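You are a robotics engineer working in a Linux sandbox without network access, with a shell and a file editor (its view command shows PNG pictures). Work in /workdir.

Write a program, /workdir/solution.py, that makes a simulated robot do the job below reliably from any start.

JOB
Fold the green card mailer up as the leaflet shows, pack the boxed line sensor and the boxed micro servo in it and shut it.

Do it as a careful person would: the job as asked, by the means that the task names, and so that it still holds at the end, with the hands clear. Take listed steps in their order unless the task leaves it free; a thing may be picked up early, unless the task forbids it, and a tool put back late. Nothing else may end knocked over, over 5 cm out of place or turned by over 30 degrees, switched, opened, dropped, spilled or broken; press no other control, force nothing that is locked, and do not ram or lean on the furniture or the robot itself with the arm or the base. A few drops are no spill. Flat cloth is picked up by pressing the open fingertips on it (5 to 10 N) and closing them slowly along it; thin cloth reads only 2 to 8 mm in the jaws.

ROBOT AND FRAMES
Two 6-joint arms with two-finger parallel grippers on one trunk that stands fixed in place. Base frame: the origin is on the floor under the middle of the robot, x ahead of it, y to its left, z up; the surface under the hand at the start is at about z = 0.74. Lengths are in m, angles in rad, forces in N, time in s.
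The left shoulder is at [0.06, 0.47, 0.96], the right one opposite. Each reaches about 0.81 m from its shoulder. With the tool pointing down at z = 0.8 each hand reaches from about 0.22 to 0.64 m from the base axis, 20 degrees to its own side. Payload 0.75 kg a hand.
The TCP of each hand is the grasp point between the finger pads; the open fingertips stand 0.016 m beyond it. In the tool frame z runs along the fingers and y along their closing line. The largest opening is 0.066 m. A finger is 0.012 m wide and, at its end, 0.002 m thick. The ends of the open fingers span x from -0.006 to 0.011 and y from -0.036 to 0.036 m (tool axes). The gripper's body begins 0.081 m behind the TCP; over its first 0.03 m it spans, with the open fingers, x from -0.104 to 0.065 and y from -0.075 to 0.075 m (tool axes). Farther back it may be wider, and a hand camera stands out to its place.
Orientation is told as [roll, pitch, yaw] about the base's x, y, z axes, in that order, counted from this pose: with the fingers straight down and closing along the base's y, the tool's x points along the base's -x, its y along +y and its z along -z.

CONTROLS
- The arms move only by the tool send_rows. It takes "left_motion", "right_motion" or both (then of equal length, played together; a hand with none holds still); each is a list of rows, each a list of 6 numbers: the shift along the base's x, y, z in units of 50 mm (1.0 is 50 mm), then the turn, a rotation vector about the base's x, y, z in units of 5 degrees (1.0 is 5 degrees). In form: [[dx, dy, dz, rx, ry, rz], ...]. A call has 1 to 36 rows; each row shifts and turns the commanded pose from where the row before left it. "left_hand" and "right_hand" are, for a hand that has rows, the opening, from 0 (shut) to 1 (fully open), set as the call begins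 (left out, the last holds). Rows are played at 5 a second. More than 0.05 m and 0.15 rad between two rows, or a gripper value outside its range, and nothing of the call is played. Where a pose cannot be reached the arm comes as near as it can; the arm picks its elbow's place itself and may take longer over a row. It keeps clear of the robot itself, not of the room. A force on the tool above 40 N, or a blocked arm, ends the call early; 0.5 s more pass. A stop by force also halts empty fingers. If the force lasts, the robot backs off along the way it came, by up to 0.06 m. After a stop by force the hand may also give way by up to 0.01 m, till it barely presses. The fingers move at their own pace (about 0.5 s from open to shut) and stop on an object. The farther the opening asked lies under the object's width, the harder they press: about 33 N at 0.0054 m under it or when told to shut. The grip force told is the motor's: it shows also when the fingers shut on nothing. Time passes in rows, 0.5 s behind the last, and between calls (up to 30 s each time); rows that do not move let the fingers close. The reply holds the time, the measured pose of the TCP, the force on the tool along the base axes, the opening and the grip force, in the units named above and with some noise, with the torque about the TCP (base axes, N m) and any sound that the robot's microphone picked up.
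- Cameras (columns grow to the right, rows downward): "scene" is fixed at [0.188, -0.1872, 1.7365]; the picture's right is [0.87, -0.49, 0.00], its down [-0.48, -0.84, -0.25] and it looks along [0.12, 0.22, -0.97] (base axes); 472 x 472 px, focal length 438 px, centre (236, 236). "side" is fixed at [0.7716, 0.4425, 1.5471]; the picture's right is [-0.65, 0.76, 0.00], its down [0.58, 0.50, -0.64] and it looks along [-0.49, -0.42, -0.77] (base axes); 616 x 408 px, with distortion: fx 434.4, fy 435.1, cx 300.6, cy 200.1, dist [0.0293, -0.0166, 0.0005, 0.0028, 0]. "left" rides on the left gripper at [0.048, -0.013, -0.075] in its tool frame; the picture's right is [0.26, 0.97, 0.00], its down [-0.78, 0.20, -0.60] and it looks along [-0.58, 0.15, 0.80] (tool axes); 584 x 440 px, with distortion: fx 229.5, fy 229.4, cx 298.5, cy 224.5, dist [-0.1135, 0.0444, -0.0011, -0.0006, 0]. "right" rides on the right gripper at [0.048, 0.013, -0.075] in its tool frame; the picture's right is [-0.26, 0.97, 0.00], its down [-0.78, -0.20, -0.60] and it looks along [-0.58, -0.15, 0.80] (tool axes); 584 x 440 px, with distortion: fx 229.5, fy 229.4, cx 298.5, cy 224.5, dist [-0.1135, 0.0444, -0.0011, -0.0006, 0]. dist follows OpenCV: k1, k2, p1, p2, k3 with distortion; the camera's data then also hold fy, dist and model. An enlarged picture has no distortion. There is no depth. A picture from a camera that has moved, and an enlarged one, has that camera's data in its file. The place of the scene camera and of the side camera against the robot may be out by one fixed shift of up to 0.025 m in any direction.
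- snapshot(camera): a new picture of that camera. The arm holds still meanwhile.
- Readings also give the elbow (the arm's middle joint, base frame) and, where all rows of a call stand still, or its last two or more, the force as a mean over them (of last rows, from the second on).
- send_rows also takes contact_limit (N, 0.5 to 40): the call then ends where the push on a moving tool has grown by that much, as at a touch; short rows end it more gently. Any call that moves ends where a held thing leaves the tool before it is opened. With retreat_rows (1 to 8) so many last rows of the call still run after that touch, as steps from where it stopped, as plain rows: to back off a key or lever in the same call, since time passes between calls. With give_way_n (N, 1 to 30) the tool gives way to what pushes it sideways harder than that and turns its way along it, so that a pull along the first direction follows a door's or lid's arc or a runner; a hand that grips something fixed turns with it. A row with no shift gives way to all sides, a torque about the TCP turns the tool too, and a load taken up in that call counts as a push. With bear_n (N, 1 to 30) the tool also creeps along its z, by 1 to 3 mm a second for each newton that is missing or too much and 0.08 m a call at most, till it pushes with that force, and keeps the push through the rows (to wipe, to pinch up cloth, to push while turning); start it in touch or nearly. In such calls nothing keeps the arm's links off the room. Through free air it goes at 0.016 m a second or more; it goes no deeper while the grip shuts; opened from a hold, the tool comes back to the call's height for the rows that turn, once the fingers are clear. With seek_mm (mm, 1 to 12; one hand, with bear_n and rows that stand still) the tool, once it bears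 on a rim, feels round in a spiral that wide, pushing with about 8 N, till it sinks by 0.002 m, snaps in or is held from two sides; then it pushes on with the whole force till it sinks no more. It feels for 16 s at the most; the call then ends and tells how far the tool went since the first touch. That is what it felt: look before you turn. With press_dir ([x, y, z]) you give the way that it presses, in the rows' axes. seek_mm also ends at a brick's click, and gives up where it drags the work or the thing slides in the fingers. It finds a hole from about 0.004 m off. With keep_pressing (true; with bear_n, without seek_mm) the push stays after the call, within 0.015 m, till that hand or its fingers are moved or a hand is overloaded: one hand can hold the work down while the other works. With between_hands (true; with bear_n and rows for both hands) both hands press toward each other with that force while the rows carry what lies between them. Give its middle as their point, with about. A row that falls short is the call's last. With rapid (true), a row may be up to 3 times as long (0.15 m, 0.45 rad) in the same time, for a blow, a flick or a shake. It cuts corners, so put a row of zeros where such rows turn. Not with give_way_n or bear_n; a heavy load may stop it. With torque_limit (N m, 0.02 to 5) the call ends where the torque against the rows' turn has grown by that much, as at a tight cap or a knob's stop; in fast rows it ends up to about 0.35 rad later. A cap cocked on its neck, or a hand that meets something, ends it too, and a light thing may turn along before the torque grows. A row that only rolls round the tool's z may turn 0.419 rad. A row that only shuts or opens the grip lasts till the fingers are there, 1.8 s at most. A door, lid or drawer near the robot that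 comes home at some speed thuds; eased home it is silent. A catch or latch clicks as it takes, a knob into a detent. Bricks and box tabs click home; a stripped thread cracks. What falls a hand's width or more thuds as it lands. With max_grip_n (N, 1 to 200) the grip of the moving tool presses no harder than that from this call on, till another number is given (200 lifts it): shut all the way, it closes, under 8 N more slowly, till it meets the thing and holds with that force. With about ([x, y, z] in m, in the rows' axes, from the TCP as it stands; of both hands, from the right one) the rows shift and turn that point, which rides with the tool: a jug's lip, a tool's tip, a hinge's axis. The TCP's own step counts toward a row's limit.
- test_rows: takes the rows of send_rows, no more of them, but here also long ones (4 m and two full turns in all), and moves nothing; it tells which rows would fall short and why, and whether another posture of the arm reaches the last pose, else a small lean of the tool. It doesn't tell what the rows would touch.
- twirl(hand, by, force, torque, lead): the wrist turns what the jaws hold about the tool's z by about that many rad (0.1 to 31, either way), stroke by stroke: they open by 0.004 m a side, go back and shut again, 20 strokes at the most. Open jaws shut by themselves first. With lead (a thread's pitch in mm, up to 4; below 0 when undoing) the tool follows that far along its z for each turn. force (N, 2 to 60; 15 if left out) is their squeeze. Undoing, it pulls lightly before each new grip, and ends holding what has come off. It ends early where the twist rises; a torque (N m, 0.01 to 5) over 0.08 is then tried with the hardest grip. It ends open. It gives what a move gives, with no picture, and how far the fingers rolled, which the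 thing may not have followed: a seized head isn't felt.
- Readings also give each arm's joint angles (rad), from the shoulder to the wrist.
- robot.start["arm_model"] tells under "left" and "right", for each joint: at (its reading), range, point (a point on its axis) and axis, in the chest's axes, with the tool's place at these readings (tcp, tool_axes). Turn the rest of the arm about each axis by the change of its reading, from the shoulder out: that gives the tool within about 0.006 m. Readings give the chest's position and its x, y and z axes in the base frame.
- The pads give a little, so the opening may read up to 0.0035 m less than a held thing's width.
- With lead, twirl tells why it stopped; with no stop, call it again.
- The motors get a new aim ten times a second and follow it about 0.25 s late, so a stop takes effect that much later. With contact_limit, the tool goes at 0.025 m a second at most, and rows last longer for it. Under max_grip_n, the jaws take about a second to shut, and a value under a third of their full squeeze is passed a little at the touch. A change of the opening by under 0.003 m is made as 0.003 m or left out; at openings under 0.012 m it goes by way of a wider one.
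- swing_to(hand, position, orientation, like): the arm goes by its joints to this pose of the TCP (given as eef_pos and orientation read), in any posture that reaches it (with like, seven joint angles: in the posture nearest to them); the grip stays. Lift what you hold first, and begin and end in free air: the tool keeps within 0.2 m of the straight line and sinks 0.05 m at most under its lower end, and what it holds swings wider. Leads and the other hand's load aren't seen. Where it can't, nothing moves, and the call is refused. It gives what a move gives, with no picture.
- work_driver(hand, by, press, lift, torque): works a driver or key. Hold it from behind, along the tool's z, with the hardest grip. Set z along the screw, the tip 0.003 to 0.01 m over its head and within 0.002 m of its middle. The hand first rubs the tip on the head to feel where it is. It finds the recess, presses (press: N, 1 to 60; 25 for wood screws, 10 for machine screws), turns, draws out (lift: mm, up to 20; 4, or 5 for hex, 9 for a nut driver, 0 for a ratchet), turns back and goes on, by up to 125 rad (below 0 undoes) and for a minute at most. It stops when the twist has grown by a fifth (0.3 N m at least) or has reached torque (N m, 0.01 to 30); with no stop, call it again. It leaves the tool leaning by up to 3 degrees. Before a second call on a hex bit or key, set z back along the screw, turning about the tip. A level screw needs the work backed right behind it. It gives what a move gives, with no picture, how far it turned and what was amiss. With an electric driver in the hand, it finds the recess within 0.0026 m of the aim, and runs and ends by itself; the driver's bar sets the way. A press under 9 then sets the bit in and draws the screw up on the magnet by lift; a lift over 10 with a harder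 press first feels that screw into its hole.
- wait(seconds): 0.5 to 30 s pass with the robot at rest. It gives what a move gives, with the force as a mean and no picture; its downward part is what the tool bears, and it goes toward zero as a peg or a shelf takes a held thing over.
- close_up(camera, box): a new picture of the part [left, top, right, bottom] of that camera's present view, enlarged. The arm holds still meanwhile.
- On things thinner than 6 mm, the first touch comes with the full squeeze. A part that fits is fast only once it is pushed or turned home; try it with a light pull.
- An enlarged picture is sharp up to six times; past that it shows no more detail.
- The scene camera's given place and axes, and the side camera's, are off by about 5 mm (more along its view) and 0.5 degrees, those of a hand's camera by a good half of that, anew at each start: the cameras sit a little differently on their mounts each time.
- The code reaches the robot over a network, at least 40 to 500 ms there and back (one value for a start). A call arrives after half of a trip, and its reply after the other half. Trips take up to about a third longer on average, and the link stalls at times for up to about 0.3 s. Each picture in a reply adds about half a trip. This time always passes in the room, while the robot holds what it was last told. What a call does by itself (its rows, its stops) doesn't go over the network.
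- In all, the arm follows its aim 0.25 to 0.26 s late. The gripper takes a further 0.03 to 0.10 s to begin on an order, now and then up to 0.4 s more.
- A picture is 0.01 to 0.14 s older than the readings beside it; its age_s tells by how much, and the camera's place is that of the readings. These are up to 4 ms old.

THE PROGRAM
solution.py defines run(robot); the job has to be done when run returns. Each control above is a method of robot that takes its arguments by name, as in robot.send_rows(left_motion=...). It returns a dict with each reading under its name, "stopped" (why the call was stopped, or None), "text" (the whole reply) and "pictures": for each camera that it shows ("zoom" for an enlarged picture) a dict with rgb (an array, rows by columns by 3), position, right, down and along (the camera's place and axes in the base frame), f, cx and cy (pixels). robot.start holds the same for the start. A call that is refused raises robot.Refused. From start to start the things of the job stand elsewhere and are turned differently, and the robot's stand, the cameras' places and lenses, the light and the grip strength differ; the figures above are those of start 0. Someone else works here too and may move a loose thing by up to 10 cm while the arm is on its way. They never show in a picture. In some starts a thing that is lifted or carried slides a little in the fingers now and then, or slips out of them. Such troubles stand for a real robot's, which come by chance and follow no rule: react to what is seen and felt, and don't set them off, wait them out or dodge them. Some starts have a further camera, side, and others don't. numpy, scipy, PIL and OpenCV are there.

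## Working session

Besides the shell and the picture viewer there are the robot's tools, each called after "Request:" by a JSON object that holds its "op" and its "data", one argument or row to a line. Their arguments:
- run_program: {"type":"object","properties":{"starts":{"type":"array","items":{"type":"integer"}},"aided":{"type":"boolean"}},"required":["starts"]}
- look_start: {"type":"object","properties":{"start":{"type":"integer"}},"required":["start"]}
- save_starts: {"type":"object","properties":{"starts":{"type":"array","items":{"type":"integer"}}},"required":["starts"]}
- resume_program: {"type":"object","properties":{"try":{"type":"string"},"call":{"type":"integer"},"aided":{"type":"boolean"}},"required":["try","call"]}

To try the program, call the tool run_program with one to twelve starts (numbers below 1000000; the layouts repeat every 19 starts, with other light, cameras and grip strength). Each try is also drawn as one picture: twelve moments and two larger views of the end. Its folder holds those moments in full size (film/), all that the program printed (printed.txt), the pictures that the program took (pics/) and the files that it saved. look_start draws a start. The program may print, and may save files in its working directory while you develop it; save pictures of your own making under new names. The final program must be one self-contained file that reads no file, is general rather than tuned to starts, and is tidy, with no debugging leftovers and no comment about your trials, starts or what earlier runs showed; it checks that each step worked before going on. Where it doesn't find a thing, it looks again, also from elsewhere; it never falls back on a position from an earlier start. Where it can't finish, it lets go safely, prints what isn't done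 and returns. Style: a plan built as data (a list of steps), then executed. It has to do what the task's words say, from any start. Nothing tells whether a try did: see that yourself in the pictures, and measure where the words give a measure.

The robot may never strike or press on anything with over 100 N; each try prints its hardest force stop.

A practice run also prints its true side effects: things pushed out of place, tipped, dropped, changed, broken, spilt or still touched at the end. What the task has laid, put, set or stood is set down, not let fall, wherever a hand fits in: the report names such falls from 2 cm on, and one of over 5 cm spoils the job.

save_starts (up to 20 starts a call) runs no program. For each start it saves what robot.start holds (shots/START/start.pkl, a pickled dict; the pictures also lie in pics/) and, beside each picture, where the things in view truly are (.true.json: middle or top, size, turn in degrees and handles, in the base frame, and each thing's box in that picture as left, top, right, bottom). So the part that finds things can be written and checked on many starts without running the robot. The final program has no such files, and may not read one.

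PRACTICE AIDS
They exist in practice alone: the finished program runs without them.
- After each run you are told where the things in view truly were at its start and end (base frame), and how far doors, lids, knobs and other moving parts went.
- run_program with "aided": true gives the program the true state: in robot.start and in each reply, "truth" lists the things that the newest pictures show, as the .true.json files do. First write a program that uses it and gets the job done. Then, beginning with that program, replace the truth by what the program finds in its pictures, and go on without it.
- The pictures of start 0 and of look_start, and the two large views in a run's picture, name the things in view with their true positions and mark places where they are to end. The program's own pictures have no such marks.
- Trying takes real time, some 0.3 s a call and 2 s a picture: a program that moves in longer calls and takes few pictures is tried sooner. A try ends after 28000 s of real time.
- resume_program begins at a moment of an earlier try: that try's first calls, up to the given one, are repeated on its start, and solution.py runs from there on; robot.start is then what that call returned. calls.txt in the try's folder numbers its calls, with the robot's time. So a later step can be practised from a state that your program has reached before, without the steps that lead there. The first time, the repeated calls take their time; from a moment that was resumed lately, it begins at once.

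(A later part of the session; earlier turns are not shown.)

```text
truly, at the end (base frame, m): green card mailer middle [0.387, -0.001, 0.741], turned -91.0 degrees; boxed line sensor middle [0.397, 0.025, 0.751], turned -1.0 degrees; green card mailer inside top [0.391, -0.001, 0.743], turned -91.0 degrees; boxed micro servo middle [0.385, 0.066, 0.751], turned 179.0 degrees; green card mailer right lid wing middle [0.438, -0.105, 0.853], turned to 0.2 degrees (shut 90.0, open 0.0); green card mailer right wall top middle [0.385, -0.129, 0.791], turned to 55.7 degrees (shut 90.0, open 0.0); green card mailer left lid wing middle [0.419, 0.083, 0.853], turned to 84.2 degrees (shut 90.0, open 0.0); green card mailer right inner wall middle [0.386, -0.1, 0.8], turned to 61.6 degrees (shut 90.0, open 0.0); green card mailer left wall top middle [0.388, 0.09, 0.8], turned to 93.8 degrees (shut 90.0, open 0.0); green card mailer right outer wall middle [0.385, -0.112, 0.765], turned to 51.8 degrees (shut 90.0, open 0.0); green card mailer right front ear middle [0.354, -0.091, 0.771], turned to 88.4 degrees (shut 90.0, open 0.0); green card mailer left front ear middle [0.356, 0.09, 0.771], turned to 89.5 degrees (shut 90.0, open 0.0); green card mailer left outer wall middle [0.388, 0.093, 0.771], turned to 89.5 degrees (shut 90.0, open 0.0); green card mailer right back ear middle [0.415, -0.091, 0.769], turned to 88.8 degrees (shut 90.0, open 0.0); green card mailer left inner wall middle [0.388, 0.086, 0.771], turned to 85.5 degrees (shut 90.0, open 0.0); green card mailer left back ear middle [0.418, 0.089, 0.769], turned to 89.5 degrees (shut 90.0, open 0.0)
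truly, parts that move: green card mailer right back ear turns from 90 (shut) to 0 (open) degrees: 0 at the start, -66.1 to 151.8 on the way, 88.8 at the end; green card mailer right outer wall turns from 90 (shut) to 0 (open) degrees: -0 at the start, -0.2 to 90.5 on the way, 51.8 at the end; green card mailer right wall top turns from 90 (shut) to 0 (open) degrees: 0 at the start, -1.1 to 99.9 on the way, 55.7 at the end; green card mailer right inner wall turns from 90 (shut) to 0 (open) degrees: 0 at the start, 0 to 109.8 on the way, 61.6 at the end; green card mailer right lid wing turns from 90 (shut) to 0 (open) degrees: 0 at the start, 0 to 1.7 on the way, 0.2 at the end; green card mailer left inner wall turns from 90 (shut) to 0 (open) degrees: 0 at the start, 0 to 109.5 on the way, 85.5 at the end; green card mailer back wall turns from 90 (shut) to 0 (open) degrees: -0 at the start, -0.1 to 158.6 on the way, 91.1 at the end; green card mailer right front ear turns from 90 (shut) to 0 (open) degrees: -0 at the start, -50.9 to 154.3 on the way, 88.4 at the end
Setback while trying to roll the right side wall over: stopped in row 3 (right hand): the force on the tool passed its limit at 51 N (the readings are from after the stop); the commanded pose is now the measured one
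Setback while trying to roll the right side wall over: stopped in row 2 (right hand): the force on the tool passed its limit at 40 N (the readings are from after the stop); the commanded pose is now the measured one
Setback while trying to roll the right side wall over: stopped in row 2 (left hand): the force on the tool passed its limit at 40 N (the readings are from after the stop) (hand on the other arm); the commanded pose is now the measured one
Stopping: could not roll the right side wall over.
Not done: roll the right side wall over; turn the right wing in; crease the tuck flap; shut the lid
t 996.0 {'square the mailer up': 6, 'roll the right side wall over': 4, "click the right wall's tabs home": 3}

start 15: the program ran to its end; ended at 997 s after 509 calls; force stops 3, the hardest at 59 N; side effects: none; picture: runs/046_start15/film.png
truly, at the start (base frame, m): green card mailer middle [0.357, -0.054, 0.741], turned -120.0 degrees; boxed line sensor middle [0.397, -0.279, 0.748], turned -62.0 degrees; green card mailer inside top [0.36, -0.056, 0.743], turned -120.0 degrees; boxed micro servo middle [0.465, 0.324, 0.748], turned -69.0 degrees; green card mailer left front ear middle [0.343, 0.085, 0.741], turned to -0.0 degrees (shut 90.0, open 0.0); green card mailer left outer wall middle [0.419, 0.052, 0.741], turned to -0.0 degrees (shut 90.0, open 0.0); green card mailer left wall top middle [0.436, 0.08, 0.741], turned to 0.0 degrees (shut 90.0, open 0.0); green card mailer left inner wall middle [0.452, 0.108, 0.741], turned to 0.0 degrees (shut 90.0, open 0.0); green card mailer front wall middle [0.285, -0.012, 0.741], turned to 0.0 degrees (shut 90.0, open 0.0); green card mailer left back ear middle [0.485, 0.002, 0.741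], turned to 0.0 degrees (shut 90.0, open 0.0); green card mailer right outer wall middle [0.294, -0.16, 0.741], turned to -0.0 degrees (shut 90.0, open 0.0); green card mailer right wall top middle [0.277, -0.189, 0.741], turned to 0.0 degrees (shut 90.0, open 0.0); green card mailer right back ear middle [0.37, -0.194, 0.741], turned to 0.0 degrees (shut 90.0, open 0.0); green card mailer right inner wall middle [0.261, -0.216, 0.741], turned to 0.0 degrees (shut 90.0, open 0.0); green card mailer right front ear middle [0.228, -0.11, 0.741], turned to -0.0 degrees (shut 90.0, open 0.0); green card mailer back wall middle [0.429, -0.097, 0.741], turned to -0.0 degrees (shut 90.0, open 0.0)
truly, at the end (base frame, m): green card mailer middle [0.391, -0.005, 0.741], turned -91.0 degrees; boxed line sensor middle [0.392, -0.05, 0.751], turned -5.0 degrees; green card mailer inside top [0.395, -0.006, 0.743], turned -91.0 degrees; boxed micro servo middle [0.404, 0.028, 0.751], turned 173.0 degrees; green card mailer right lid wing middle [0.439, -0.11, 0.853], turned to 1.4 degrees (shut 90.0, open 0.0); green card mailer left wall top middle [0.394, 0.112, 0.797], turned to 57.7 degrees (shut 90.0, open 0.0); green card mailer left lid wing middle [0.423, 0.076, 0.853], turned to 89.5 degrees (shut 90.0, open 0.0); green card mailer right wall top middle [0.389, -0.096, 0.801], turned to 84.0 degrees (shut 90.0, open 0.0); green card mailer left inner wall middle [0.393, 0.082, 0.802], turned to 55.0 degrees (shut 90.0, open 0.0); green card mailer left outer wall middle [0.393, 0.101, 0.768], turned to 63.5 degrees (shut 90.0, open 0.0); green card mailer right front ear middle [0.357, -0.095, 0.771], turned to 89.5 degrees (shut 90.0, open 0.0); green card mailer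 right outer wall middle [0.389, -0.099, 0.771], turned to 89.6 degrees (shut 90.0, open 0.0); green card mailer left front ear middle [0.361, 0.085, 0.771], turned to 91.3 degrees (shut 90.0, open 0.0); green card mailer right inner wall middle [0.389, -0.092, 0.772], turned to 95.2 degrees (shut 90.0, open 0.0); green card mailer right back ear middle [0.419, -0.096, 0.769], turned to 89.5 degrees (shut 90.0, open 0.0); green card mailer left back ear middle [0.423, 0.083, 0.769], turned to 92.0 degrees (shut 90.0, open 0.0)
truly, parts that move: green card mailer left front ear turns from 90 (shut) to 0 (open) degrees: -0 at the start, -68.7 to 155.2 on the way, 91.3 at the end; green card mailer left outer wall turns from 90 (shut) to 0 (open) degrees: -0 at the start, -0 to 90.6 on the way, 63.5 at the end; green card mailer left wall top turns from 90 (shut) to 0 (open) degrees: 0 at the start, -0.1 to 98.6 on the way, 57.7 at the end; green card mailer left inner wall turns from 90 (shut) to 0 (open) degrees: 0 at the start, 0 to 109.8 on the way, 55 at the end; green card mailer front wall turns from 90 (shut) to 0 (open) degrees: 0 at the start, 0 to 159.8 on the way, 86.4 at the end; green card mailer left back ear turns from 90 (shut) to 0 (open) degrees: 0 at the start, -63 to 154.6 on the way, 92 at the end; green card mailer right outer wall turns from 90 (shut) to 0 (open) degrees: -0 at the start, -0.6 to 90.5 on the way, 89.6 at the end; green card mailer right wall top turns from 90 (shut) to 0 (open) degrees: 0 at the start, -1.1 to 98.9 on the way, 84 at the end
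Setback while trying to roll the left side wall over: stopped in row 3 (left hand): the force on the tool passed its limit at 48 N (the readings are from after the stop); the commanded pose is now the measured one
Setback while trying to roll the left side wall over: stopped in row 3 (left hand): the force on the tool passed its limit at 52 N (the readings are from after the stop); the commanded pose is now the measured one
Setback while trying to roll the left side wall over: stopped in row 3 (left hand): the force on the tool passed its limit at 59 N (the readings are from after the stop); the commanded pose is now the measured one
Stopping: could not roll the left side wall over.
Not done: roll the left side wall over; turn the right wing in; crease the tuck flap; shut the lid
t 996.9 {'square the mailer up': 6, 'roll the left side wall over': 4, "click the left wall's tabs home": 3}

start 9: the program ran to its end; ended at 645 s after 284 calls; force stops 0; side effects: none; picture: runs/046_start9/film.png
truly, at the start (base frame, m): green card mailer middle [0.362, -0.004, 0.741], turned -83.0 degrees; boxed line sensor middle [0.401, -0.296, 0.748], turned -80.0 degrees; green card mailer inside top [0.366, -0.003, 0.743], turned -83.0 degrees; boxed micro servo middle [0.393, 0.356, 0.748], turned -55.0 degrees; green card mailer right front ear middle [0.295, -0.127, 0.741], turned to -0.0 degrees (shut 90.0, open 0.0); green card mailer right outer wall middle [0.377, -0.126, 0.741], turned to -0.0 degrees (shut 90.0, open 0.0); green card mailer right wall top middle [0.381, -0.158, 0.741], turned to 0.0 degrees (shut 90.0, open 0.0); green card mailer right inner wall middle [0.385, -0.19, 0.741], turned to 0.0 degrees (shut 90.0, open 0.0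); green card mailer front wall middle [0.279, -0.014, 0.741], turned to 0.0 degrees (shut 90.0, open 0.0); green card mailer right back ear middle [0.458, -0.106, 0.741], turned to 0.0 degrees (shut 90.0, open 0.0); green card mailer left inner wall middle [0.339, 0.183, 0.741], turned to 0.0 degrees (shut 90.0, open 0.0); green card mailer left wall top middle [0.343, 0.151, 0.741], turned to 0.0 degrees (shut 90.0, open 0.0); green card mailer back wall middle [0.445, 0.007, 0.741], turned to -0.0 degrees (shut 90.0, open 0.0); green card mailer left outer wall middle [0.347, 0.118, 0.741], turned to -0.0 degrees (shut 90.0, open 0.0); green card mailer left back ear middle [0.429, 0.119, 0.741], turned to 0.0 degrees (shut 90.0, open 0.0); green card mailer left front ear middle [0.266, 0.099, 0.741], turned to -0.0 degrees (shut 90.0, open 0.0)
truly, at the end (base frame, m): green card mailer middle [0.397, 0.02, 0.741], turned -91.0 degrees; boxed line sensor middle [0.401, -0.373, 0.748], turned -81.0 degrees; green card mailer inside top [0.401, 0.02, 0.743], turned -91.0 degrees; boxed micro servo middle [0.393, 0.356, 0.748], turned -55.0 degrees; green card mailer left inner wall middle [0.4, 0.166, 0.818], turned to 1.2 degrees (shut 90.0, open 0.0); green card mailer right inner wall middle [0.394, -0.137, 0.799], turned to 3.1 degrees (shut 90.0, open 0.0); green card mailer left wall top middle [0.4, 0.156, 0.787], turned to 23.6 degrees (shut 90.0, open 0.0); green card mailer left lid wing middle [0.462, 0.122, 0.853], turned to 8.8 degrees (shut 90.0, open 0.0); green card mailer right wall top middle [0.394, -0.129, 0.768], turned to 49.8 degrees (shut 90.0, open 0.0); green card mailer left outer wall middle [0.399, 0.134, 0.763], turned to 46.0 degrees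 (shut 90.0, open 0.0); green card mailer right lid wing middle [0.461, -0.085, 0.853], turned to 0.2 degrees (shut 90.0, open 0.0); green card mailer left front ear middle [0.367, 0.112, 0.771], turned to 86.1 degrees (shut 90.0, open 0.0); green card mailer left back ear middle [0.432, 0.108, 0.772], turned to 92.0 degrees (shut 90.0, open 0.0); green card mailer right outer wall middle [0.395, -0.101, 0.753], turned to 23.0 degrees (shut 90.0, open 0.0); green card mailer right front ear middle [0.363, -0.069, 0.771], turned to 90.6 degrees (shut 90.0, open 0.0); green card mailer right back ear middle [0.429, -0.07, 0.772], turned to 92.0 degrees (shut 90.0, open 0.0)
truly, parts that move: green card mailer right front ear turns from 90 (shut) to 0 (open) degrees: -0 at the start, -40.7 to 152.5 on the way, 90.6 at the end; green card mailer right outer wall turns from 90 (shut) to 0 (open) degrees: -0 at the start, -0.3 to 60.6 on the way, 23 at the end; green card mailer right wall top turns from 90 (shut) to 0 (open) degrees: 0 at the start, -1 to 95.5 on the way, 49.8 at the end; green card mailer right inner wall turns from 90 (shut) to 0 (open) degrees: 0 at the start, -0.2 to 15.7 on the way, 3.1 at the end; green card mailer front wall turns from 90 (shut) to 0 (open) degrees: 0 at the start, 0 to 151.7 on the way, 86.3 at the end; green card mailer right back ear turns from 90 (shut) to 0 (open) degrees: 0 at the start, -64.1 to 154.5 on the way, 92 at the end; green card mailer left inner wall turns from 90 (shut) to 0 (open) degrees: 0 at the start, 0 to 11.4 on the way, 1.2 at the end; green card mailer left wall top turns from 90 (shut) to 0 (open) degrees: 0 at the start, -0.2 to 52.2 on the way, 23.6 at the end
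Setback while trying to raise the right side wall: the mailer has been moved
Stopping: could not raise the right side wall.
Not done: raise the right side wall; roll the left side wall over; roll the right side wall over; click the left wall's tabs home; click the right wall's tabs home; pack the boxed micro servo; pack the boxed line sensor; turn the left wing in; turn the right wing in; crease the tuck flap; shut the lid
t 645.2 {'square the mailer up': 2, 'raise the right side wall': 4}

start 12: the program ran to its end; ended at 594 s after 292 calls; force stops 0; side effects: none; picture: runs/046_start12/film.png
truly, at the start (base frame, m): green card mailer middle [0.307, 0.132, 0.741], turned -58.0 degrees; boxed line sensor middle [0.408, -0.254, 0.748], turned -80.0 degrees; green card mailer inside top [0.31, 0.134, 0.743], turned -58.0 degrees; boxed micro servo middle [0.392, 0.397, 0.748], turned -97.0 degrees; green card mailer left lid wing middle [0.391, 0.308, 0.741], turned to 0.0 degrees (shut 90.0, open 0.0); green card mailer left back ear middle [0.315, 0.272, 0.741], turned to 0.0 degrees (shut 90.0, open 0.0); green card mailer lid middle [0.446, 0.22, 0.741], turned to -0.0 degrees (shut 90.0, open 0.0); green card mailer back wall middle [0.377, 0.176, 0.741], turned to -0.0 degrees (shut 90.0, open 0.0); green card mailer tuck flap middle [0.512, 0.262, 0.741], turned to -0.0 degrees (shut 90.0, open 0.0); green card mailer left outer wall middle [0.241, 0.235, 0.741], turned to -0.0 degrees (shut 90.0, open 0.0); green card mailer right wall top middle [0.39, 0.0, 0.741], turned to 0.0 degrees (shut 90.0, open 0.0); green card mailer right outer wall middle [0.373, 0.028, 0.741], turned to -0.0 degrees (shut 90.0, open 0.0);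 green card mailer right front ear middle [0.298, -0.008, 0.741], turned to -0.0 degrees (shut 90.0, open 0.0); green card mailer right inner wall middle [0.407, -0.027, 0.741], turned to 0.0 degrees (shut 90.0, open 0.0); green card mailer left wall top middle [0.223, 0.263, 0.741], turned to 0.0 degrees (shut 90.0, open 0.0); green card mailer left inner wall middle [0.206, 0.29, 0.741], turned to 0.0 degrees (shut 90.0, open 0.0)
truly, at the end (base frame, m): green card mailer middle [0.397, 0.003, 0.741], turned -91.0 degrees; boxed line sensor middle [0.398, -0.379, 0.748], turned -70.0 degrees; green card mailer inside top [0.401, 0.003, 0.743], turned -91.0 degrees; boxed micro servo middle [0.392, 0.397, 0.748], turned -97.0 degrees; green card mailer left inner wall middle [0.398, 0.163, 0.796], turned to 3.5 degrees (shut 90.0, open 0.0); green card mailer left wall top middle [0.398, 0.153, 0.766], turned to 48.1 degrees (shut 90.0, open 0.0); green card mailer left lid wing middle [0.46, 0.106, 0.853], turned to 5.1 degrees (shut 90.0, open 0.0); green card mailer right inner wall middle [0.395, -0.185, 0.742], turned to 0.3 degrees (shut 90.0, open 0.0); green card mailer right lid wing middle [0.46, -0.101, 0.853], turned to 0.2 degrees (shut 90.0, open 0.0); green card mailer right wall top middle [0.395, -0.152, 0.742], turned to -0.4 degrees (shut 90.0, open 0.0); green card mailer left outer wall middle [0.398, 0.125, 0.752], turned to 20.7 degrees (shut 90.0, open 0.0); green card mailer left front ear middle [0.365, 0.093, 0.771], turned to 91.8 degrees (shut 90.0, open 0.0); green card mailer right front ear middle [0.364, -0.087, 0.771], turned to 88.4 degrees (shut 90.0, open 0.0); green card mailer right outer wall middle [0.395, -0.12, 0.742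], turned to 0.5 degrees (shut 90.0, open 0.0); green card mailer left back ear middle [0.43, 0.093, 0.772], turned to 90.9 degrees (shut 90.0, open 0.0); green card mailer right back ear middle [0.429, -0.086, 0.772], turned to 91.1 degrees (shut 90.0, open 0.0)
truly, parts that move: green card mailer left lid wing turns from 90 (shut) to 0 (open) degrees: 0 at the start, -22 to 96.2 on the way, 5.1 at the end; green card mailer left back ear turns from 90 (shut) to 0 (open) degrees: 0 at the start, -62.6 to 153.1 on the way, 90.9 at the end; green card mailer lid turns from 90 (shut) to 0 (open) degrees: -0 at the start, -4.6 to 5 on the way, 0.2 at the end; green card mailer back wall turns from 90 (shut) to 0 (open) degrees: -0 at the start, -0.1 to 158 on the way, 84.5 at the end; green card mailer tuck flap turns from 90 (shut) to 0 (open) degrees: -0 at the start, -0 to 0.3 on the way, 0.2 at the end; green card mailer left outer wall turns from 90 (shut) to 0 (open) degrees: -0 at the start, -0 to 56.2 on the way, 20.7 at the end; green card mailer right wall top turns from 90 (shut) to 0 (open) degrees: 0 at the start, -1 to 0.1 on the way, -0.4 at the end; green card mailer right outer wall turns from 90 (shut) to 0 (open) degrees: -0 at the start, -0.7 to 3.6 on the way, 0.5 at the end
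Setback while trying to set the boxed line sensor aside: the boxed line sensor is not between the fingers
Stopping: could not raise the left side wall.
Not done: raise the left side wall; raise the right side wall; roll the left side wall over; roll the right side wall over; click the left wall's tabs home; click the right wall's tabs home; pack the boxed micro servo; pack the boxed line sensor; turn the left wing in; turn the right wing in; crease the tuck flap; shut the lid
t 594.2 {'set the boxed line sensor aside': 2, 'square the mailer up': 2, 'raise the left side wall': 4}
```

```bash
cd /workdir; cd runs; for s in 7 15; do echo "=== $s"; awk '/STEP roll/{n++} n>=1&&n<=2' 046_start$s/log.txt | cut -c1-230 | head -42; done
```

```text
=== 7
STEP roll the left side wall over 0
  549 roll_side:1189 l[-0 203 124]e[1 -2 1]F[1 -0 3]g48 r[-14 -32 94]e[-0 1 -1]F[-3 -3 -0]g0 M[394 -6 -2] F92 B83 
  551 roll_side:1190 l[-2 202 83]e[-1 -3 2]F[0 -1 2]g48 r[1 -32 14]e[1 1 -0]F[-2 -4 1]g0 M[394 -6 -2] F92 B83 
  553 roll_side:1191 r[1 -32 5]e[1 1 -0]F[2 4 14]g0 M[394 -6 -2] F92 B83 
  556 roll_side:1192 l[1 103 82]e[2 3 -2]F[-2 4 2]g48 M[394 -6 -2] F92 B83 Lo90 Lt25 
  557 roll_side:1194 l[3 80 66]e[6 4 1]F[-3 6 3]g48 M[394 -6 -2] F92 B83 Lo90 Lt67 Li13 
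  561 roll_side:1195 r[-17 -97 143]e[-2 3 3]F[1 3 -2]g0 M[394 -8 -2] F92 B83 Lo90 Lt68 Li11 
  572 roll_side:1196 r[103 -186 125]e[-3 -1 -0]F[-4 -1 1]g0 M[394 -9 -2] F92 B83 Lo90 Lt69 Li10 
  574 roll_side:1197 r[104 -75 88]e[-4 3 3]F[-5 -1 1]g0 M[394 -10 -2] F92 B83 Lo90 Lt69 Li10 
  576 roll_side:1198 r[63 -78 82]e[1 -0 -3]F[5 2 -2]g0 M[393 -10 -2] F92 B83 Lo90 Lt69 Li10 
  578 roll_side:1199 l[4 74 60]e[6 -2 15]F[-6 9 15]g47 M[394 -11 -2] F92 B83 Lo90 Lt72 Li21 
  579 roll_side:1200 l[7 67 60]e[10 -10 32]F[-9 12 28]g38 M[396 -13 -3] F92 B83 Lo90 Lt71 Li21 Rw5 
  581 roll_side:1201 l[-3 87 7]e[0 4 -3]F[0 -1 5]g27 M[393 1 -3] F91 B83 Lo89 Lt97 Li64 Ro44 
  583 roll_side:1203 l[-2 89 8]e[1 1 -1]F[2 -3 -4]g8 M[395 -6 -2] F91 B83 Lo90 Lt69 Li111 Ro43 
  585 roll_side:1207 r[110 -188 123]e[5 -3 -2]F[2 0 -2]g0 M[396 -5 -2]/1 F91 B91 Lo90 Lt70 Li110 Lw6 Ro43 
  597 roll_side:1208 r[-15 -45 106]e[-1 -0 -4]F[-3 -3 0]g0 M[397 -4 -2]/1 F91 B91 Lo90 Lt70 Li110 Lw6 Ro43 
  599 roll_side:1209 r[1 -43 14]e[1 -3 -0]F[-2 -2 1]g0 M[397 -4 -2]/1 F91 B91 Lo90 Lt70 Li110 Lw6 Ro43 
  601 roll_side:1210 r[2 -41 5]e[2 -1 0]F[-1 -1 14]g0 M[397 -3 -1] F91 B91 Lo90 Lt69 Li111 Lw6 Ro43 Rfe87 
  602 roll_side:1211 l[-1 91 11]e[3 1 -1]F[2 -5 -3]g30 M[397 -4 -1] F91 B91 Lo89 Lt70 Li98 Lw6 Ro43 Rfe87 
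  603 roll_side:1212 l[-4 101 22]e[-1 -3 2]F[2 -4 -2]g66 M[397 -4 -1] F91 B91 Lo88 Lt62 Li91 Lw6 Ro43 Rfe87 
  606 roll_side:1213 l[-18 170 148]e[2 -0 -2]F[2 -3 -2]g66 M[397 -3 -1] F91 B91 Lo88 Lt51 Li66 Lw6 Ro43 Rfe87 
  609 roll_side:1214 r[-24 -110 161]e[1 0 1]F[2 3 -0]g0 M[397 -3 -1] F91 B91 Lo51 Lt51 Li66 Lw6 Ro43 Rfe87 
  613 to_lookout:751 l[-63 312 209]e[3 -0 -1]F[3 -2 -0]g66 r[-47 -306 211]e[2 1 1]F[3 2 1]g66 M[397 -3 -1] Lo51 Lt51 Li66 Lw6 Ro43 Rfe87 
612.7 SURVEY [394.1 -3.6 -0.9] q0.84 F92 B91 Lo49 Lt44 Li75 Lfe86 Lbe81 Lw5 Ro45 Rt16 Ri7 Rfe91 Rbe91 | dpose[-2.9 -0.6 0.1] Ri:1/7 Rt:23/16 Lt:51/44 Li:66/75 Lbe:88/81
STEP roll the left side wall over 1
  622 roll_side:1189 l[-0 205 122]e[1 0 -1]F[0 -1 1]g48 r[-20 -32 92]e[-6 1 -3]F[-2 -3 0]g0 M[397 -3 -1] F91 B91 
  624 roll_side:1190 l[-2 204 64]e[-1 -1 1]F[0 0 1]g48 r[-2 -36 12]e[-2 -3 -2]F[-2 -2 2]g0 M[397 -3 -1] F91 B91 
  626 roll_side:1191 r[-1 -33 5]e[-1 -0 -0]F[-2 -1 17]g0 M[397 -3 -1] F91 B91 
  628 roll_side:1192 l[1 103 64]e[3 3 -2]F[-2 3 1]g48 M[397 -3 -1] F91 B91 
  630 roll_side:1194 l[-1 78 64]e[2 2 -1]F[-3 4 0]g48 M[397 -3 -1] F91 B91 
  633 roll_side:1195 r[-12 -97 139]e[3 3 -1]F[2 4 -1]g0 M[398 -2 -1] F91 B91 
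  644 roll_side:1196 r[109 -184 127]e[4 1 2]F[-5 -1 1]g0 M[398 -2 -1] F91 B91 
  646 roll_side:1197 r[112 -76 85]e[4 2 -0]F[-3 -2 1]g0 M[398 -2 -1] F91 B91 
  648 roll_side:1198 r[62 -76 86]e[0 2 1]F[5 3 -3]g0 M[396 -2 -2] F91 B91 
  650 roll_side:1199 l[4 73 60]e[7 -3 15]F[-6 7 17]g48 M[398 -6 -3] F91 B91 Lt58 Li63 
  651 roll_side:1200 l[9 70 59]e[12 -8 31]F[-10 13 30]g39 M[400 -15 -4] F91 B91 Lo48 Lt66 Li54 
  653 roll_side:1201 l[12 69 60]e[0 -0 1]F[0 0 3]g26 M[402 -23 -6]/1 F91 B91 Lo48 Lt64 Li56 stopped in row 4 (left hand): the force on the tool passed its limit at 54 N (the readings are from after the stop); the commanded pose is
PRINT Setback while trying to roll the left side wall over: stopped in row 4 (left hand): the force on the tool passed its limit at 54 N (the readings are from after the stop); the commanded pose is now the measured one
  654 withdraw:905 l[11 68 59]e[-2 -1 -1]F[2 -3 -1]g39 r[64 -76 85]e[2 -0 -2]F[4 1 -1]g8 M[399 -22 -7] F91 B92 Lo45 Lt60 Li62 
  658 withdraw:906 l[6 205 173]e[-4 1 3]F[1 -1 -1]g38 r[51 -196 172]e[2 -0 2]F[4 1 -1]g8 M[399 -22 -7] F91 B92 Lo45 Li62 
  665 to_lookout:751 l[-65 314 214]e[-1 1 4]F[3 -2 1]g66 r[-53 -308 213]e[2 -1 3]F[3 3 -1]g66 M[399 -22 -7] Lo45 Li62 
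664.6 SURVEY [396.2 -22.6 -6.6] q0.88 F91 B92 Lo45 Lt18 Li96 Lfe75 Lbe83 Lw5 Ro45 Rt15 Ri7 Rfe91 Rbe92 | dpose[-2.8 -0.6 0.4] Ri:1/7 Rt:23/15 Lt:52/18 Rbe:88/92 Li:62/96 Lfe:89/75
=== 15
STEP roll the left side wall over 0
  489 roll_side:1189 l[0 205 126]e[2 0 3]F[0 0 2]g48 r[-16 -35 93]e[-2 -2 -2]F[-2 -3 1]g0 M[398 1 -2] F87 B84 
  490 roll_side:1190 l[2 204 82]e[3 -0 1]F[0 -1 2]g48 r[-1 -37 13]e[-1 -4 -1]F[-3 -1 2]g0 M[398 1 -2] F87 B84 
  493 roll_side:1191 r[2 -35 5]e[2 -2 0]F[-2 -3 20]g0 M[399 1 -2] F87 B84 
  495 roll_side:1192 l[-2 103 83]e[-0 3 -0]F[-2 4 1]g48 M[399 1 -2] F87 B84 Lo90 Lt32 
  497 roll_side:1194 l[-0 78 67]e[2 2 1]F[-2 5 2]g48 M[399 1 -2] F87 B84 Lo90 Lt74 Li11 
  500 roll_side:1195 r[-14 -98 140]e[1 2 -0]F[3 3 -1]g0 M[399 1 -2] F87 B84 Lo90 Lt75 Li10 
  511 roll_side:1196 r[105 -184 123]e[-0 1 -2]F[-4 -1 1]g0 M[399 -1 -2] F87 B84 Lo90 Lt75 Li9 
  513 roll_side:1197 r[107 -75 84]e[-1 3 -1]F[-5 -2 1]g0 M[399 -1 -2] F87 B84 Lo90 Lt75 Li9 
  515 roll_side:1198 r[65 -79 83]e[3 -1 -2]F[6 2 -1]g0 M[398 -1 -2] F87 B84 Lo90 Lt76 Li9 
  516 roll_side:1199 l[-2 76 49]e[1 0 4]F[-2 4 3]g48 M[398 -1 -2] F87 B84 Lo90 Lt99 Li14 
  517 roll_side:1200 l[-4 76 31]e[-1 -1 3]F[-2 4 3]g38 M[398 0 -2] F87 B84 Lo90 Lt99 Li40 
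  519 roll_side:1201 l[-4 81 16]e[-1 -2 6]F[-0 -0 9]g26 M[397 -2 -2] F87 B84 Lo89 Lt98 Li62 
  521 roll_side:1203 l[-3 84 15]e[-0 -4 6]F[1 -3 0]g8 M[398 -7 -2]/1 F87 B84 Lo90 Lt71 Li110 Ro43 
  522 roll_side:1207 r[108 -185 123]e[3 0 -2]F[5 1 -2]g0 M[398 -7 -2]/1 F87 B91 Lo90 Lt71 Li109 Ro43 
  534 roll_side:1208 r[-15 -48 107]e[-1 -3 -3]F[-3 -2 -1]g0 M[399 -5 -2]/1 F87 B91 Lo90 Lt71 Li109 Ro43 
  536 roll_side:1209 r[-0 -41 14]e[-0 -1 0]F[-2 -2 1]g0 M[399 -5 -2]/1 F87 B91 Lo90 Lt71 Li109 Ro43 
  537 roll_side:1210 r[1 -40 5]e[1 0 0]F[-0 2 11]g0 M[399 -4 -2] F87 B91 Lo90 Lt70 Li110 Ro43 
  538 roll_side:1211 l[-4 89 14]e[-1 -1 2]F[4 -4 -2]g30 M[399 -4 -2] F87 B91 Lo90 Lt70 Li109 Ro43 
  540 roll_side:1212 l[-3 105 21]e[0 1 1]F[2 -4 -2]g66 M[399 -5 -2] F87 B91 Lo90 Lt69 Li109 Ro43 
  542 roll_side:1213 l[-20 168 153]e[-0 -2 3]F[2 -2 -1]g66 M[399 -5 -2] F87 B91 Lo90 Lt69 Li109 Ro43 
  545 roll_side:1214 r[-22 -109 160]e[3 1 -0]F[2 3 -0]g0 M[399 -5 -2] F87 B91 Lo90 Lt70 Li109 Ro43 
  548 to_lookout:751 l[-72 302 214]e[1 -2 4]F[3 -3 0]g66 r[-57 -315 211]e[1 1 1]F[3 2 -0]g66 M[399 -5 -2] Lo90 Lt70 Li109 Ro43 
548.5 SURVEY [401.4 -0.5 -1.0] q0.77 F88 B92 Lo89 Lt82 Li107 Lfe91 Lbe92 Lw5 Ro43 Rt15 Ri8 Rfe91 Rbe91 | dpose[2.4 4.5 1.0] Ri:2/8 Rt:21/15 Lt:70/82
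STEP roll the right side wall over 0
  559 roll_side:1189 r[-0 -206 120]e[1 -1 -3]F[1 -0 2]g48 l[-17 32 97]e[-3 -1 2]F[-2 4 0]g0 M[399 -5 -2] F87 B91 
  560 roll_side:1190 r[-1 -204 79]e[1 1 -1]F[0 0 1]g48 l[-1 34 15]e[-1 1 1]F[-4 4 2]g0 M[399 -5 -2] F87 B91 
  562 roll_side:1191 l[0 33 6]e[0 -0 1]F[0 -1 17]g0 M[399 -5 -2] F87 B91 
  565 roll_side:1192 r[0 -101 84]e[2 -1 -0]F[-2 -3 1]g48 M[399 -4 -2] F87 B91 Ro90 Rt30 
  566 roll_side:1194 r[1 -79 66]e[4 -4 1]F[-2 -4 1]g48 M[399 -4 -2] F87 B91 Ro90 Rt73 Ri12 
  570 roll_side:1195 l[-13 99 140]e[2 -1 -0]F[3 -4 -1]g0 M[399 -4 -2] F87 B91 Ro90 Rt73 Ri11 
  581 roll_side:1196 l[106 186 125]e[1 1 0]F[-4 1 0]g0 M[399 -2 -2] F87 B91 Ro90 Rt74 Ri10 
  582 roll_side:1197 l[107 77 85]e[-1 -1 -0]F[-6 4 -0]g0 M[399 -2 -2] F87 B91 Ro90 Rt74 Ri10 
  584 roll_side:1198 l[64 78 84]e[2 0 -1]F[6 -3 -2]g0 M[399 -2 -2] F87 B91 Ro90 Rt74 Ri10 
  586 roll_side:1199 r[1 -76 49]e[3 -1 4]F[-2 -4 3]g48 M[399 -2 -2] F87 B91 Ro90 Rt99 Ri13 
  588 roll_side:1200 r[-1 -76 31]e[2 1 3]F[-1 -2 3]g38 M[399 -3 -1] F87 B91 Ro90 Rt99 Ri39 
  591 roll_side:1201 r[-1 -82 6]e[2 1 -4]F[2 3 -0]g26 M[400 -5 -1] F87 B91 Ro89 Rt92 Ri71 stopped in row 5 (right hand): the held thing left the tool; the commanded pose is now the measured one
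  593 roll_side:1203 r[1 -82 15]e[4 6 6]F[2 4 -3]g8 M[403 4 -1]/2 F87 B91 Ro90 Rt73 Ri107 
  595 roll_side:1207 l[115 184 126]e[10 -1 1]F[7 -2 -1]g0 M[403 4 -2]/2 F87 B91 Ro90 Rt74 Ri106 
  606 roll_side:1208 l[-11 44 110]e[3 -1 -0]F[-3 3 -1]g0 M[404 3 -2]/3 F87 B91 Ro90 Rt74 Ri106 
  608 roll_side:1209 l[4 39 19]e[4 -1 5]F[-3 3 2]g0 M[406 2 -2]/1 F87 B91 Ro90 Rt74 Ri107 
  610 roll_side:1210 l[6 38 10]e[6 -2 5]F[-0 -2 13]g0 M[407 0 -3]/3 F87 B91 Ro90 Rt73 Ri107 
```

```bash
cd /workdir/runs; for s in 2 5 0; do echo "=== $s"; awk '/STEP roll/{n++} n>=1&&n<=2' 046_start$s/log.txt | grep -E "STEP|SURVEY|:(1194|1198|1199|1200|1201|1203|1206|1207|1211|1213) " | cut -c1-200 | sed 's/roll_side//' | head -24; done; grep -B1 -A8 "STEP straighten" 046_start7/log.txt | cut -c1-200
```

```text
=== 2
STEP roll the left side wall over 0
  536 :1194 l[0 80 65]e[3 4 -1]F[-2 5 3]g47 M[394 2 -1] F86 B82 Lo90 Lt76 Li10 
  555 :1198 r[64 -78 83]e[2 -0 -2]F[5 2 -3]g0 M[393 -1 -1] F86 B83 Lo90 Lt77 Li8 
  556 :1199 l[-1 76 48]e[2 0 3]F[-2 4 4]g48 M[392 -1 -1] F86 B83 Lo90 Lt99 Li18 
  558 :1200 l[-3 77 30]e[-0 -0 2]F[-3 4 3]g38 M[392 5 -1] F86 B83 Lo90 Lt99 Li40 
  559 :1201 l[-3 81 13]e[0 -2 3]F[-0 -0 9]g26 M[392 4 -1] F86 B83 Lo89 Lt97 Li64 
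  561 :1203 l[-3 86 13]e[-0 -2 4]F[1 -4 1]g8 M[392 0 -1] F86 B83 Lo90 Lt70 Li110 Ro44 
  563 :1207 r[106 -184 124]e[1 1 -1]F[6 2 -2]g0 M[392 0 -1] F86 B91 Lo90 Lt71 Li109 Ro44 
  580 :1211 l[-3 90 12]e[-0 0 -0]F[3 -3 -2]g29 M[394 2 0] F86 B91 Lo90 Lt75 Li104 Ro44 
  584 :1213 l[-19 169 149]e[1 -1 -1]F[2 -3 0]g66 M[394 2 0] F86 B91 Lo90 Lt76 Li104 Ro44 
590.4 SURVEY [393.2 6.8 0.1] q0.93 F87 B90 Lo88 Lt80 Li108 Lfe89 Lbe88 Lw10 Ro44 Rt13 Ri11 Rfe88 Rbe90 | dpose[-0.8 3.8 0.1] Ri:3/11 Rt:22/13 Lt:76/80 Li:104/108
STEP roll the right side wall over 0
  605 :1194 r[-0 -79 65]e[2 -3 0]F[-2 -5 2]g47 M[395 2 0] F86 B91 Ro90 Rt74 Ri12 Rfe90 
  623 :1198 l[63 78 82]e[1 0 -3]F[4 -2 -2]g0 M[395 5 0] F86 B91 Ro90 Rt76 Ri10 Rfe90 
  625 :1199 r[-1 -77 47]e[2 -1 2]F[-3 -5 3]g48 M[395 5 0] F86 B91 Ro90 Rt99 Ri16 Rfe90 
  626 :1200 r[-1 -76 31]e[2 1 3]F[-1 -4 4]g38 M[395 2 0] F86 B91 Ro90 Rt99 Ri39 Rfe90 
  628 :1201 r[-2 -80 15]e[1 3 5]F[-0 0 9]g26 M[394 4 0] F86 B91 Ro89 Rt98 Ri62 
  630 :1203 r[-2 -84 14]e[1 4 5]F[1 3 5]g8 M[395 8 0] F86 B91 Ro90 Rt70 Ri110 
  632 :1207 l[109 187 122]e[4 2 -3]F[6 -2 -2]g0 M[395 8 0]/1 F86 B91 Ro90 Rt71 Ri109 
  648 :1211 r[-2 -89 12]e[1 1 0]F[2 3 -2]g29 M[396 7 -1] F86 B91 Ro90 Rt75 Ri104 
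  652 :1213 r[-19 -172 149]e[1 -2 -1]F[2 4 -1]g66 M[396 7 -1] F86 B91 Ro90 Rt76 Ri103 
658.5 SURVEY [395.5 10.5 -0.1] q0.93 F87 B89 lid4 Lo89 Lt68 Li119 Lfe89 Lbe88 Lw11 Ro90 Rt70 Ri118 Rfe88 Rbe90 Rw3 | dpose[-0.5 3.5 0.9] Lt:77/68 Rt:76/70 Li:102/119 Ri:103/118
STEP click the left wall's tabs home 0
671.5 SURVEY [395.9 10.1 -0.2] q0.93 F87 B89 lid3 Lo89 Lt67 Li120 Lfe89 Lbe88 Lw10 Ro90 Rt68 Ri120 Rfe88 Rbe90 Rw3 | dpose[-1.1 4.1 0.8] Lt:83/67 Rt:76/68 Li:96/120 Ri:103/120
=== 5
STEP roll the left side wall over 0
  510 :1194 l[-1 79 66]e[1 3 0]F[-3 5 2]g48 M[393 1 1] F87 B85 Lo90 Lt73 Li12 
  528 :1198 r[64 -78 85]e[2 -0 -0]F[5 3 -2]g0 M[393 -2 0] F87 B85 Lo90 Lt74 Li10 
  529 :1199 l[-2 77 48]e[1 1 3]F[-2 4 4]g48 M[393 -2 0] F87 B85 Lo90 Lt99 Li16 
  530 :1200 l[-4 76 31]e[-1 -1 3]F[-3 4 4]g38 M[392 2 0] F87 B85 Lo90 Lt99 Li38 
  532 :1201 l[-2 81 16]e[1 -2 6]F[-2 -1 10]g27 M[393 1 0] F87 B85 Lo90 Lt98 Li61 
  534 :1203 l[-2 84 16]e[1 -4 7]F[1 -3 4]g8 M[393 -4 0] F87 B85 Lo90 Lt71 Li110 Ro43 
  536 :1207 r[109 -188 123]e[4 -3 -2]F[6 1 -2]g0 M[393 -4 0]/1 F87 B91 Lo90 Lt71 Li109 Ro43 
  551 :1211 l[-2 88 14]e[1 -2 2]F[2 -2 -1]g29 M[394 -3 1] F87 B91 Lo90 Lt75 Li104 Ro43 
  555 :1213 l[-17 168 151]e[3 -2 1]F[3 -3 -0]g66 M[394 -3 1] F87 B91 Lo90 Lt75 Li103 Ro43 
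561.5 SURVEY [397.9 -3.7 0.3] q0.84 F87 B91 Lo91 Lt60 Li114 Lfe90 Lbe90 Lw4 Ro43 Rt17 Ri10 Rfe90 Rbe90 | dpose[3.9 -0.7 -0.7] Ri:3/10 Rt:25/17 Lt:76/60 Li:103/114
STEP roll the right side wall over 0
  579 :1194 r[0 -79 66]e[3 -3 1]F[-3 -5 3]g48 M[395 -4 1] F87 B91 Ro90 Rt74 Ri12 
  597 :1198 l[64 78 84]e[2 0 -1]F[5 -3 -2]g0 M[395 -1 1] F87 B91 Ro90 Rt75 Ri10 
  598 :1199 r[-0 -76 48]e[2 0 3]F[-1 -5 4]g48 M[395 -1 1] F87 B91 Ro90 Rt99 Ri14 
  600 :1200 r[-0 -75 31]e[3 2 3]F[-2 -2 4]g38 M[395 -2 1] F87 B91 Ro90 Rt99 Ri38 
  601 :1201 r[-1 -81 15]e[2 2 5]F[-0 1 9]g27 M[394 -2 1] F87 B91 Ro90 Rt98 Ri61 
  603 :1203 r[-0 -85 14]e[3 3 5]F[1 4 1]g8 M[395 2 1] F87 B91 Ro90 Rt70 Ri110 
  605 :1207 l[109 188 125]e[4 3 -0]F[6 -2 -2]g0 M[395 2 1]/1 F87 B91 Ro90 Rt71 Ri110 
  621 :1211 r[-1 -91 12]e[2 -1 -0]F[3 3 -2]g29 M[396 1 1] F87 B91 Ro90 Rt70 Ri109 
  625 :1213 r[-17 -169 150]e[3 1 0]F[2 2 -0]g66 M[396 1 1] F87 B91 Ro90 Rt69 Ri109 
631.0 SURVEY [399.9 -0.8 0.5] q0.87 F87 B90 Lo91 Lt68 Li119 Lfe90 Lbe90 Lw3 Ro90 Rt68 Ri119 Rfe90 Rbe90 | dpose[3.9 -0.8 -0.5] Lt:77/68 Ri:109/119 Li:102/119
STEP click the left wall's tabs home 0
643.3 SURVEY [400.2 -0.7 0.2] q0.84 F87 B90 Lo91 Lt68 Li119 Lfe90 Lbe90 Lw5 Ro90 Rt66 Ri113 Rfe90 Rbe90 | dpose[4.2 -0.7 -0.8] Lt:83/68 Ri:109/113 Li:97/119
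=== 0
STEP roll the left side wall over 0
  560 :1194 l[0 76 65]e[3 -0 0]F[-2 4 3]g48 M[393 12 0] F86 B84 Lo91 Lt73 Li13 
  579 :1198 r[65 -80 83]e[3 -2 -2]F[6 2 -2]g0 M[392 9 -1] F86 B84 Lo90 Lt75 Li10 
  580 :1199 l[-1 74 47]e[2 -2 2]F[-2 3 3]g48 M[392 9 -1] F86 B84 Lo90 Lt98 Li16 
  582 :1200 l[-1 73 31]e[2 -4 3]F[-2 2 3]g39 M[392 9 -1] F86 B84 Lo90 Lt98 Li39 
  584 :1201 l[-2 79 16]e[1 -4 6]F[-2 2 11]g26 M[390 9 -2] F86 B90 Lo90 Lt98 Li61 
  586 :1203 l[-1 83 15]e[2 -5 6]F[1 -3 3]g8 M[391 5 -2] F86 B90 Lo90 Lt71 Li110 Lbe90 Ro44 
  588 :1207 r[110 -186 124]e[5 -1 -1]F[6 1 -1]g0 M[391 5 -2] F86 B90 Lo90 Lt71 Li109 Lbe90 Ro44 
  604 :1211 l[-1 86 15]e[2 -4 3]F[1 -2 -1]g29 M[392 6 -1] F86 B90 Lo90 Lt69 Li109 Lbe90 Ro44 
  608 :1213 l[-18 167 150]e[2 -3 -0]F[4 -2 -2]g66 M[392 6 -1] F86 B90 Lo90 Lt69 Li109 Lbe90 Ro44 
615.0 SURVEY [394.6 -0.5 -2.2] q0.84 F87 B89 Lo89 Lt71 Li114 Lfe91 Lbe92 Lw8 Ro44 Rt13 Ri13 Rfe91 Rbe91 | dpose[2.6 -6.5 -1.2] Ri:3/13 Rt:22/13 Li:109/114
STEP roll the right side wall over 0
  633 :1194 r[1 -79 66]e[3 -4 1]F[-3 -5 3]g48 M[392 6 -1] F86 B90 Ro90 Rt74 Ri12 
  652 :1198 l[64 80 83]e[2 2 -2]F[6 -2 -3]g0 M[392 9 -1] F86 B90 Ro90 Rt75 Ri10 
  653 :1199 r[1 -76 49]e[4 -0 4]F[-3 -4 4]g48 M[392 9 -1] F86 B90 Ro90 Rt99 Ri15 
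  654 :1200 r[0 -75 32]e[3 2 4]F[-2 -3 3]g38 M[392 6 -1] F86 B90 Ro90 Rt99 Ri38 
  659 :1201 r[2 -85 6]e[5 -3 -4]F[2 1 2]g26 M[395 2 -1] F86 B90 Ro89 Rt90 Ri73 stopped in row 5 (right hand): the held thing left the tool; the commanded pose is now the measured one
  661 :1203 r[2 -88 6]e[5 -0 -3]F[2 2 -3]g9 M[396 7 -2] F86 B90 Lw12 Ro90 Rt70 Ri110 
  663 :1207 l[107 188 122]e[2 3 -3]F[6 -1 -2]g0 M[397 7 -2]/1 F86 B90 Ro90 Rt71 Ri109 
  680 :1211 r[1 -89 12]e[4 1 -0]F[2 3 -2]g29 M[398 6 -3] F86 B90 Ro90 Rt69 Ri109 
  684 :1213 r[-17 -168 150]e[3 2 -0]F[2 3 -0]g66 M[398 6 -3] F86 B90 Ro90 Rt69 Ri109 
690.6 SURVEY [401.3 -0.0 -4.0] q0.90 F87 B88 lid3 Lo90 Lt63 Li125 Lfe91 Lbe92 Lw9 Ro91 Rt70 Ri116 Rfe91 Rbe91 | dpose[3.3 -6.0 -1.0] Lt:70/63 Ri:109/116 Li:107/125
STEP click the left wall's tabs home 0
704.2 SURVEY [402.5 0.2 -4.7] q0.93 F86 B89 Lo90 Lt64 Li125 Lfe91 Lbe92 Lw8 Ro90 Rt63 Ri123 Rfe91 Rbe91 | dpose[2.5 -5.8 -0.7] Rt:70/63 Lt:70/64 Ri:109/123 Li:106/125
484.7 SURVEY [392.5 -2.2 -0.5] q0.87 F86 B86 lid-4 Lo49 Lt11 Li6 Lfe92 Lbe90 Lw10 Ro-4 Ri7 Rfe93 Rbe89 | dpose[-2.5 1.8 0.5] Li:1/6 Lt:18/11 Ri:0/7 Ro:1/-4
STEP straighten the front wall 0
  491 nudge_front_wall:1131 l[-90 62 84]e[-2 2 -1]F[-2 4 1]g0 r[-6 -34 102]e[2 4 2]F[-2 -4 -0]g40 M[395 -4 -1] F85 B83 
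  494 nudge_front_wall:1133 l[-86 57 47]e[-2 2 -1]F[-2 1 1]g0 r[4 -37 15]e[2 1 1]F[-2 -4 2]g40 M[395 -4 -1] F85 B83 
  496 nudge_front_wall:1134 r[4 -37 5]e[2 1 -0]F[2 5 14]g39 M[395 -4 -1] F85 B83 
  498 nudge_front_wall:1135 l[-60 57 48]e[-1 2 -0]F[-4 4 2]g0 M[395 -5 -1] F92 B83 
  501 nudge_front_wall:1136 l[-66 157 163]e[4 -3 3]F[2 -3 -1]g0 r[-23 -110 160]e[2 -0 0]F[2 3 -0]g40 M[394 -7 -2] F92 B83 
  505 to_lookout:751 l[-60 312 211]e[0 0 1]F[-1 0 -3]g66 r[-54 -309 212]e[1 -0 2]F[4 2 0]g66 M[394 -7 -2]  
504.8 SURVEY [391.9 -5.5 -1.7] q0.80 F94 B86 lid-4 Lo47 Lt10 Li6 Lfe90 Lbe89 Lw8 Ro-5 Ri9 Rfe94 Rbe90 | dpose[-2.1 1.5 0.3] Li:1/6 Ri:0/9 Lt:18/10 Ro:0/-5
STEP raise the right side wall 0
```

```bash
cd /workdir/runs; for s in 2 5 0 15; do echo "=== $s"; awk '/STEP click/{n++} /STEP pack/{exit} n>=1' 046_start$s/log.txt | grep -E "STEP|seat_tabs:122(2|3)" | cut -c1-220 | sed 's/seat_tabs//' | head -16; done; grep -n "seat_tabs" 046_start2/log.txt | head -4 | cut -c1-150
```

```text
=== 2
STEP click the left wall's tabs home 0
  667 :1222 l[1 85 64]e[1 -1 2]F[0 -0 18]g0 M[397 6 -1] F86 B91 Lt83 Li97 heard: click, click
  670 :1223 l[-11 108 120]e[4 -2 0]F[3 -3 -0]g0 M[397 6 -1] F86 B91 Lt83 Li96 
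STEP click the right wall's tabs home 0
  680 :1222 r[0 -86 64]e[0 0 2]F[-1 0 22]g0 M[397 7 -1] F86 B91 Rt83 Ri97 heard: click, click
  683 :1223 r[-13 -110 120]e[2 0 -0]F[2 2 -0]g0 M[397 7 -1] F86 B91 Rt83 Ri97 
=== 5
STEP click the left wall's tabs home 0
  639 :1222 l[1 87 64]e[1 1 2]F[-1 1 20]g0 M[396 0 1] F87 B91 Lt83 Li98 heard: click, click
  641 :1223 l[-11 107 122]e[4 -3 2]F[2 -4 -2]g0 M[396 0 1] F87 B91 Lt83 Li97 
STEP click the right wall's tabs home 0
  650 :1222 r[2 -87 65]e[2 -1 3]F[-0 -0 19]g0 M[397 0 1] F87 B91 
  653 :1223 r[-14 -108 120]e[1 2 0]F[2 4 -2]g0 M[397 0 1] F87 B91 
STEP click the right wall's tabs home 1
  662 :1222 r[-27 -85 66]e[1 1 4]F[-1 1 20]g0 M[398 1 1] F87 B91 
  665 :1223 r[-42 -108 122]e[1 2 2]F[2 4 -1]g0 M[398 1 1] F87 B91 
STEP click the right wall's tabs home 2
  675 :1222 r[25 -84 65]e[1 2 3]F[0 -0 21]g0 M[402 9 3] F87 B91 
  678 :1223 r[11 -107 120]e[2 3 0]F[3 4 -2]g0 M[401 9 3] F87 B91 
=== 0
STEP click the left wall's tabs home 0
  699 :1222 l[0 85 65]e[0 -1 3]F[0 -1 20]g0 M[400 6 -4] F86 B90 
  702 :1223 l[-15 108 123]e[-0 -2 3]F[3 -4 0]g0 M[400 6 -4] F86 B90 
STEP click the left wall's tabs home 1
  712 :1222 l[-26 84 65]e[2 -3 3]F[0 -1 20]g0 M[400 6 -4] F86 B90 
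  715 :1223 l[-42 107 122]e[1 -3 2]F[3 -4 -1]g0 M[400 6 -4] F86 B90 
STEP click the left wall's tabs home 2
  725 :1222 l[26 84 64]e[2 -2 2]F[2 -2 18]g0 M[403 -2 -7] F86 B90 
  728 :1223 l[10 108 119]e[1 -2 -1]F[3 -5 -1]g0 M[402 -2 -6] F86 B90 
STEP click the right wall's tabs home 0
  755 :1222 r[2 -83 64]e[2 3 2]F[2 4 18]g0 M[393 3 -2]/1 F83 B90 
  758 :1223 r[-12 -107 121]e[3 3 1]F[3 3 -2]g0 M[393 0 -2] F83 B90 
STEP click the right wall's tabs home 1
  768 :1222 r[-28 -84 66]e[0 2 4]F[-1 -0 21]g0 M[394 1 -2] F83 B90 
  771 :1223 r[-42 -106 121]e[1 4 1]F[2 3 -2]g0 M[394 1 -2] F83 B90 
STEP click the right wall's tabs home 2
=== 15
STEP click the left wall's tabs home 0
  648 :1222 l[2 83 66]e[2 -3 4]F[1 -2 20]g0 M[391 -10 -1] F85 B91 
  650 :1223 l[-14 108 122]e[1 -2 2]F[3 -4 -1]g0 M[390 -9 -1] F85 B91 
STEP click the left wall's tabs home 1
  659 :1222 l[-29 84 66]e[-1 -2 4]F[-2 2 22]g0 M[392 -10 -1] F85 B91 
  662 :1223 l[-42 107 122]e[1 -3 2]F[2 -4 -1]g0 M[392 -10 -1] F85 B91 
STEP click the left wall's tabs home 2
  671 :1222 l[25 82 65]e[1 -4 3]F[2 -4 19]g0 M[396 -19 -5] F85 B91 
  674 :1223 l[12 108 121]e[3 -2 1]F[2 -4 -1]g0 M[395 -17 -5] F85 B91 
STEP click the right wall's tabs home 0
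  684 :1222 r[1 -82 64]e[2 4 2]F[2 2 15]g0 M[398 -12 -2]/1 F85 B91 Rt83 Ri96 heard: click, click
  686 :1223 r[-13 -106 123]e[2 4 3]F[2 3 -1]g0 M[398 -12 -2] F85 B91 Rt84 Ri95 
242:  662 seat_tabs:1220 l[-16 110 107]e[-4 -0 -3]F[-3 4 -0]g0 M[396 7 -1] F86 B91 
243:  664 seat_tabs:1221 l[-4 88 69]e[-2 2 -3]F[-3 4 1]g0 M[396 7 -1] F86 B91 
244:  667 seat_tabs:1222 l[1 85 64]e[1 -1 2]F[0 -0 18]g0 M[397 6 -1] F86 B91 Lt83 Li97 heard: click, click
245:  670 seat_tabs:1223 l[-11 108 120]e[4 -2 0]F[3 -3 -0]g0 M[397 6 -1] F86 B91 Lt83 Li96 
```

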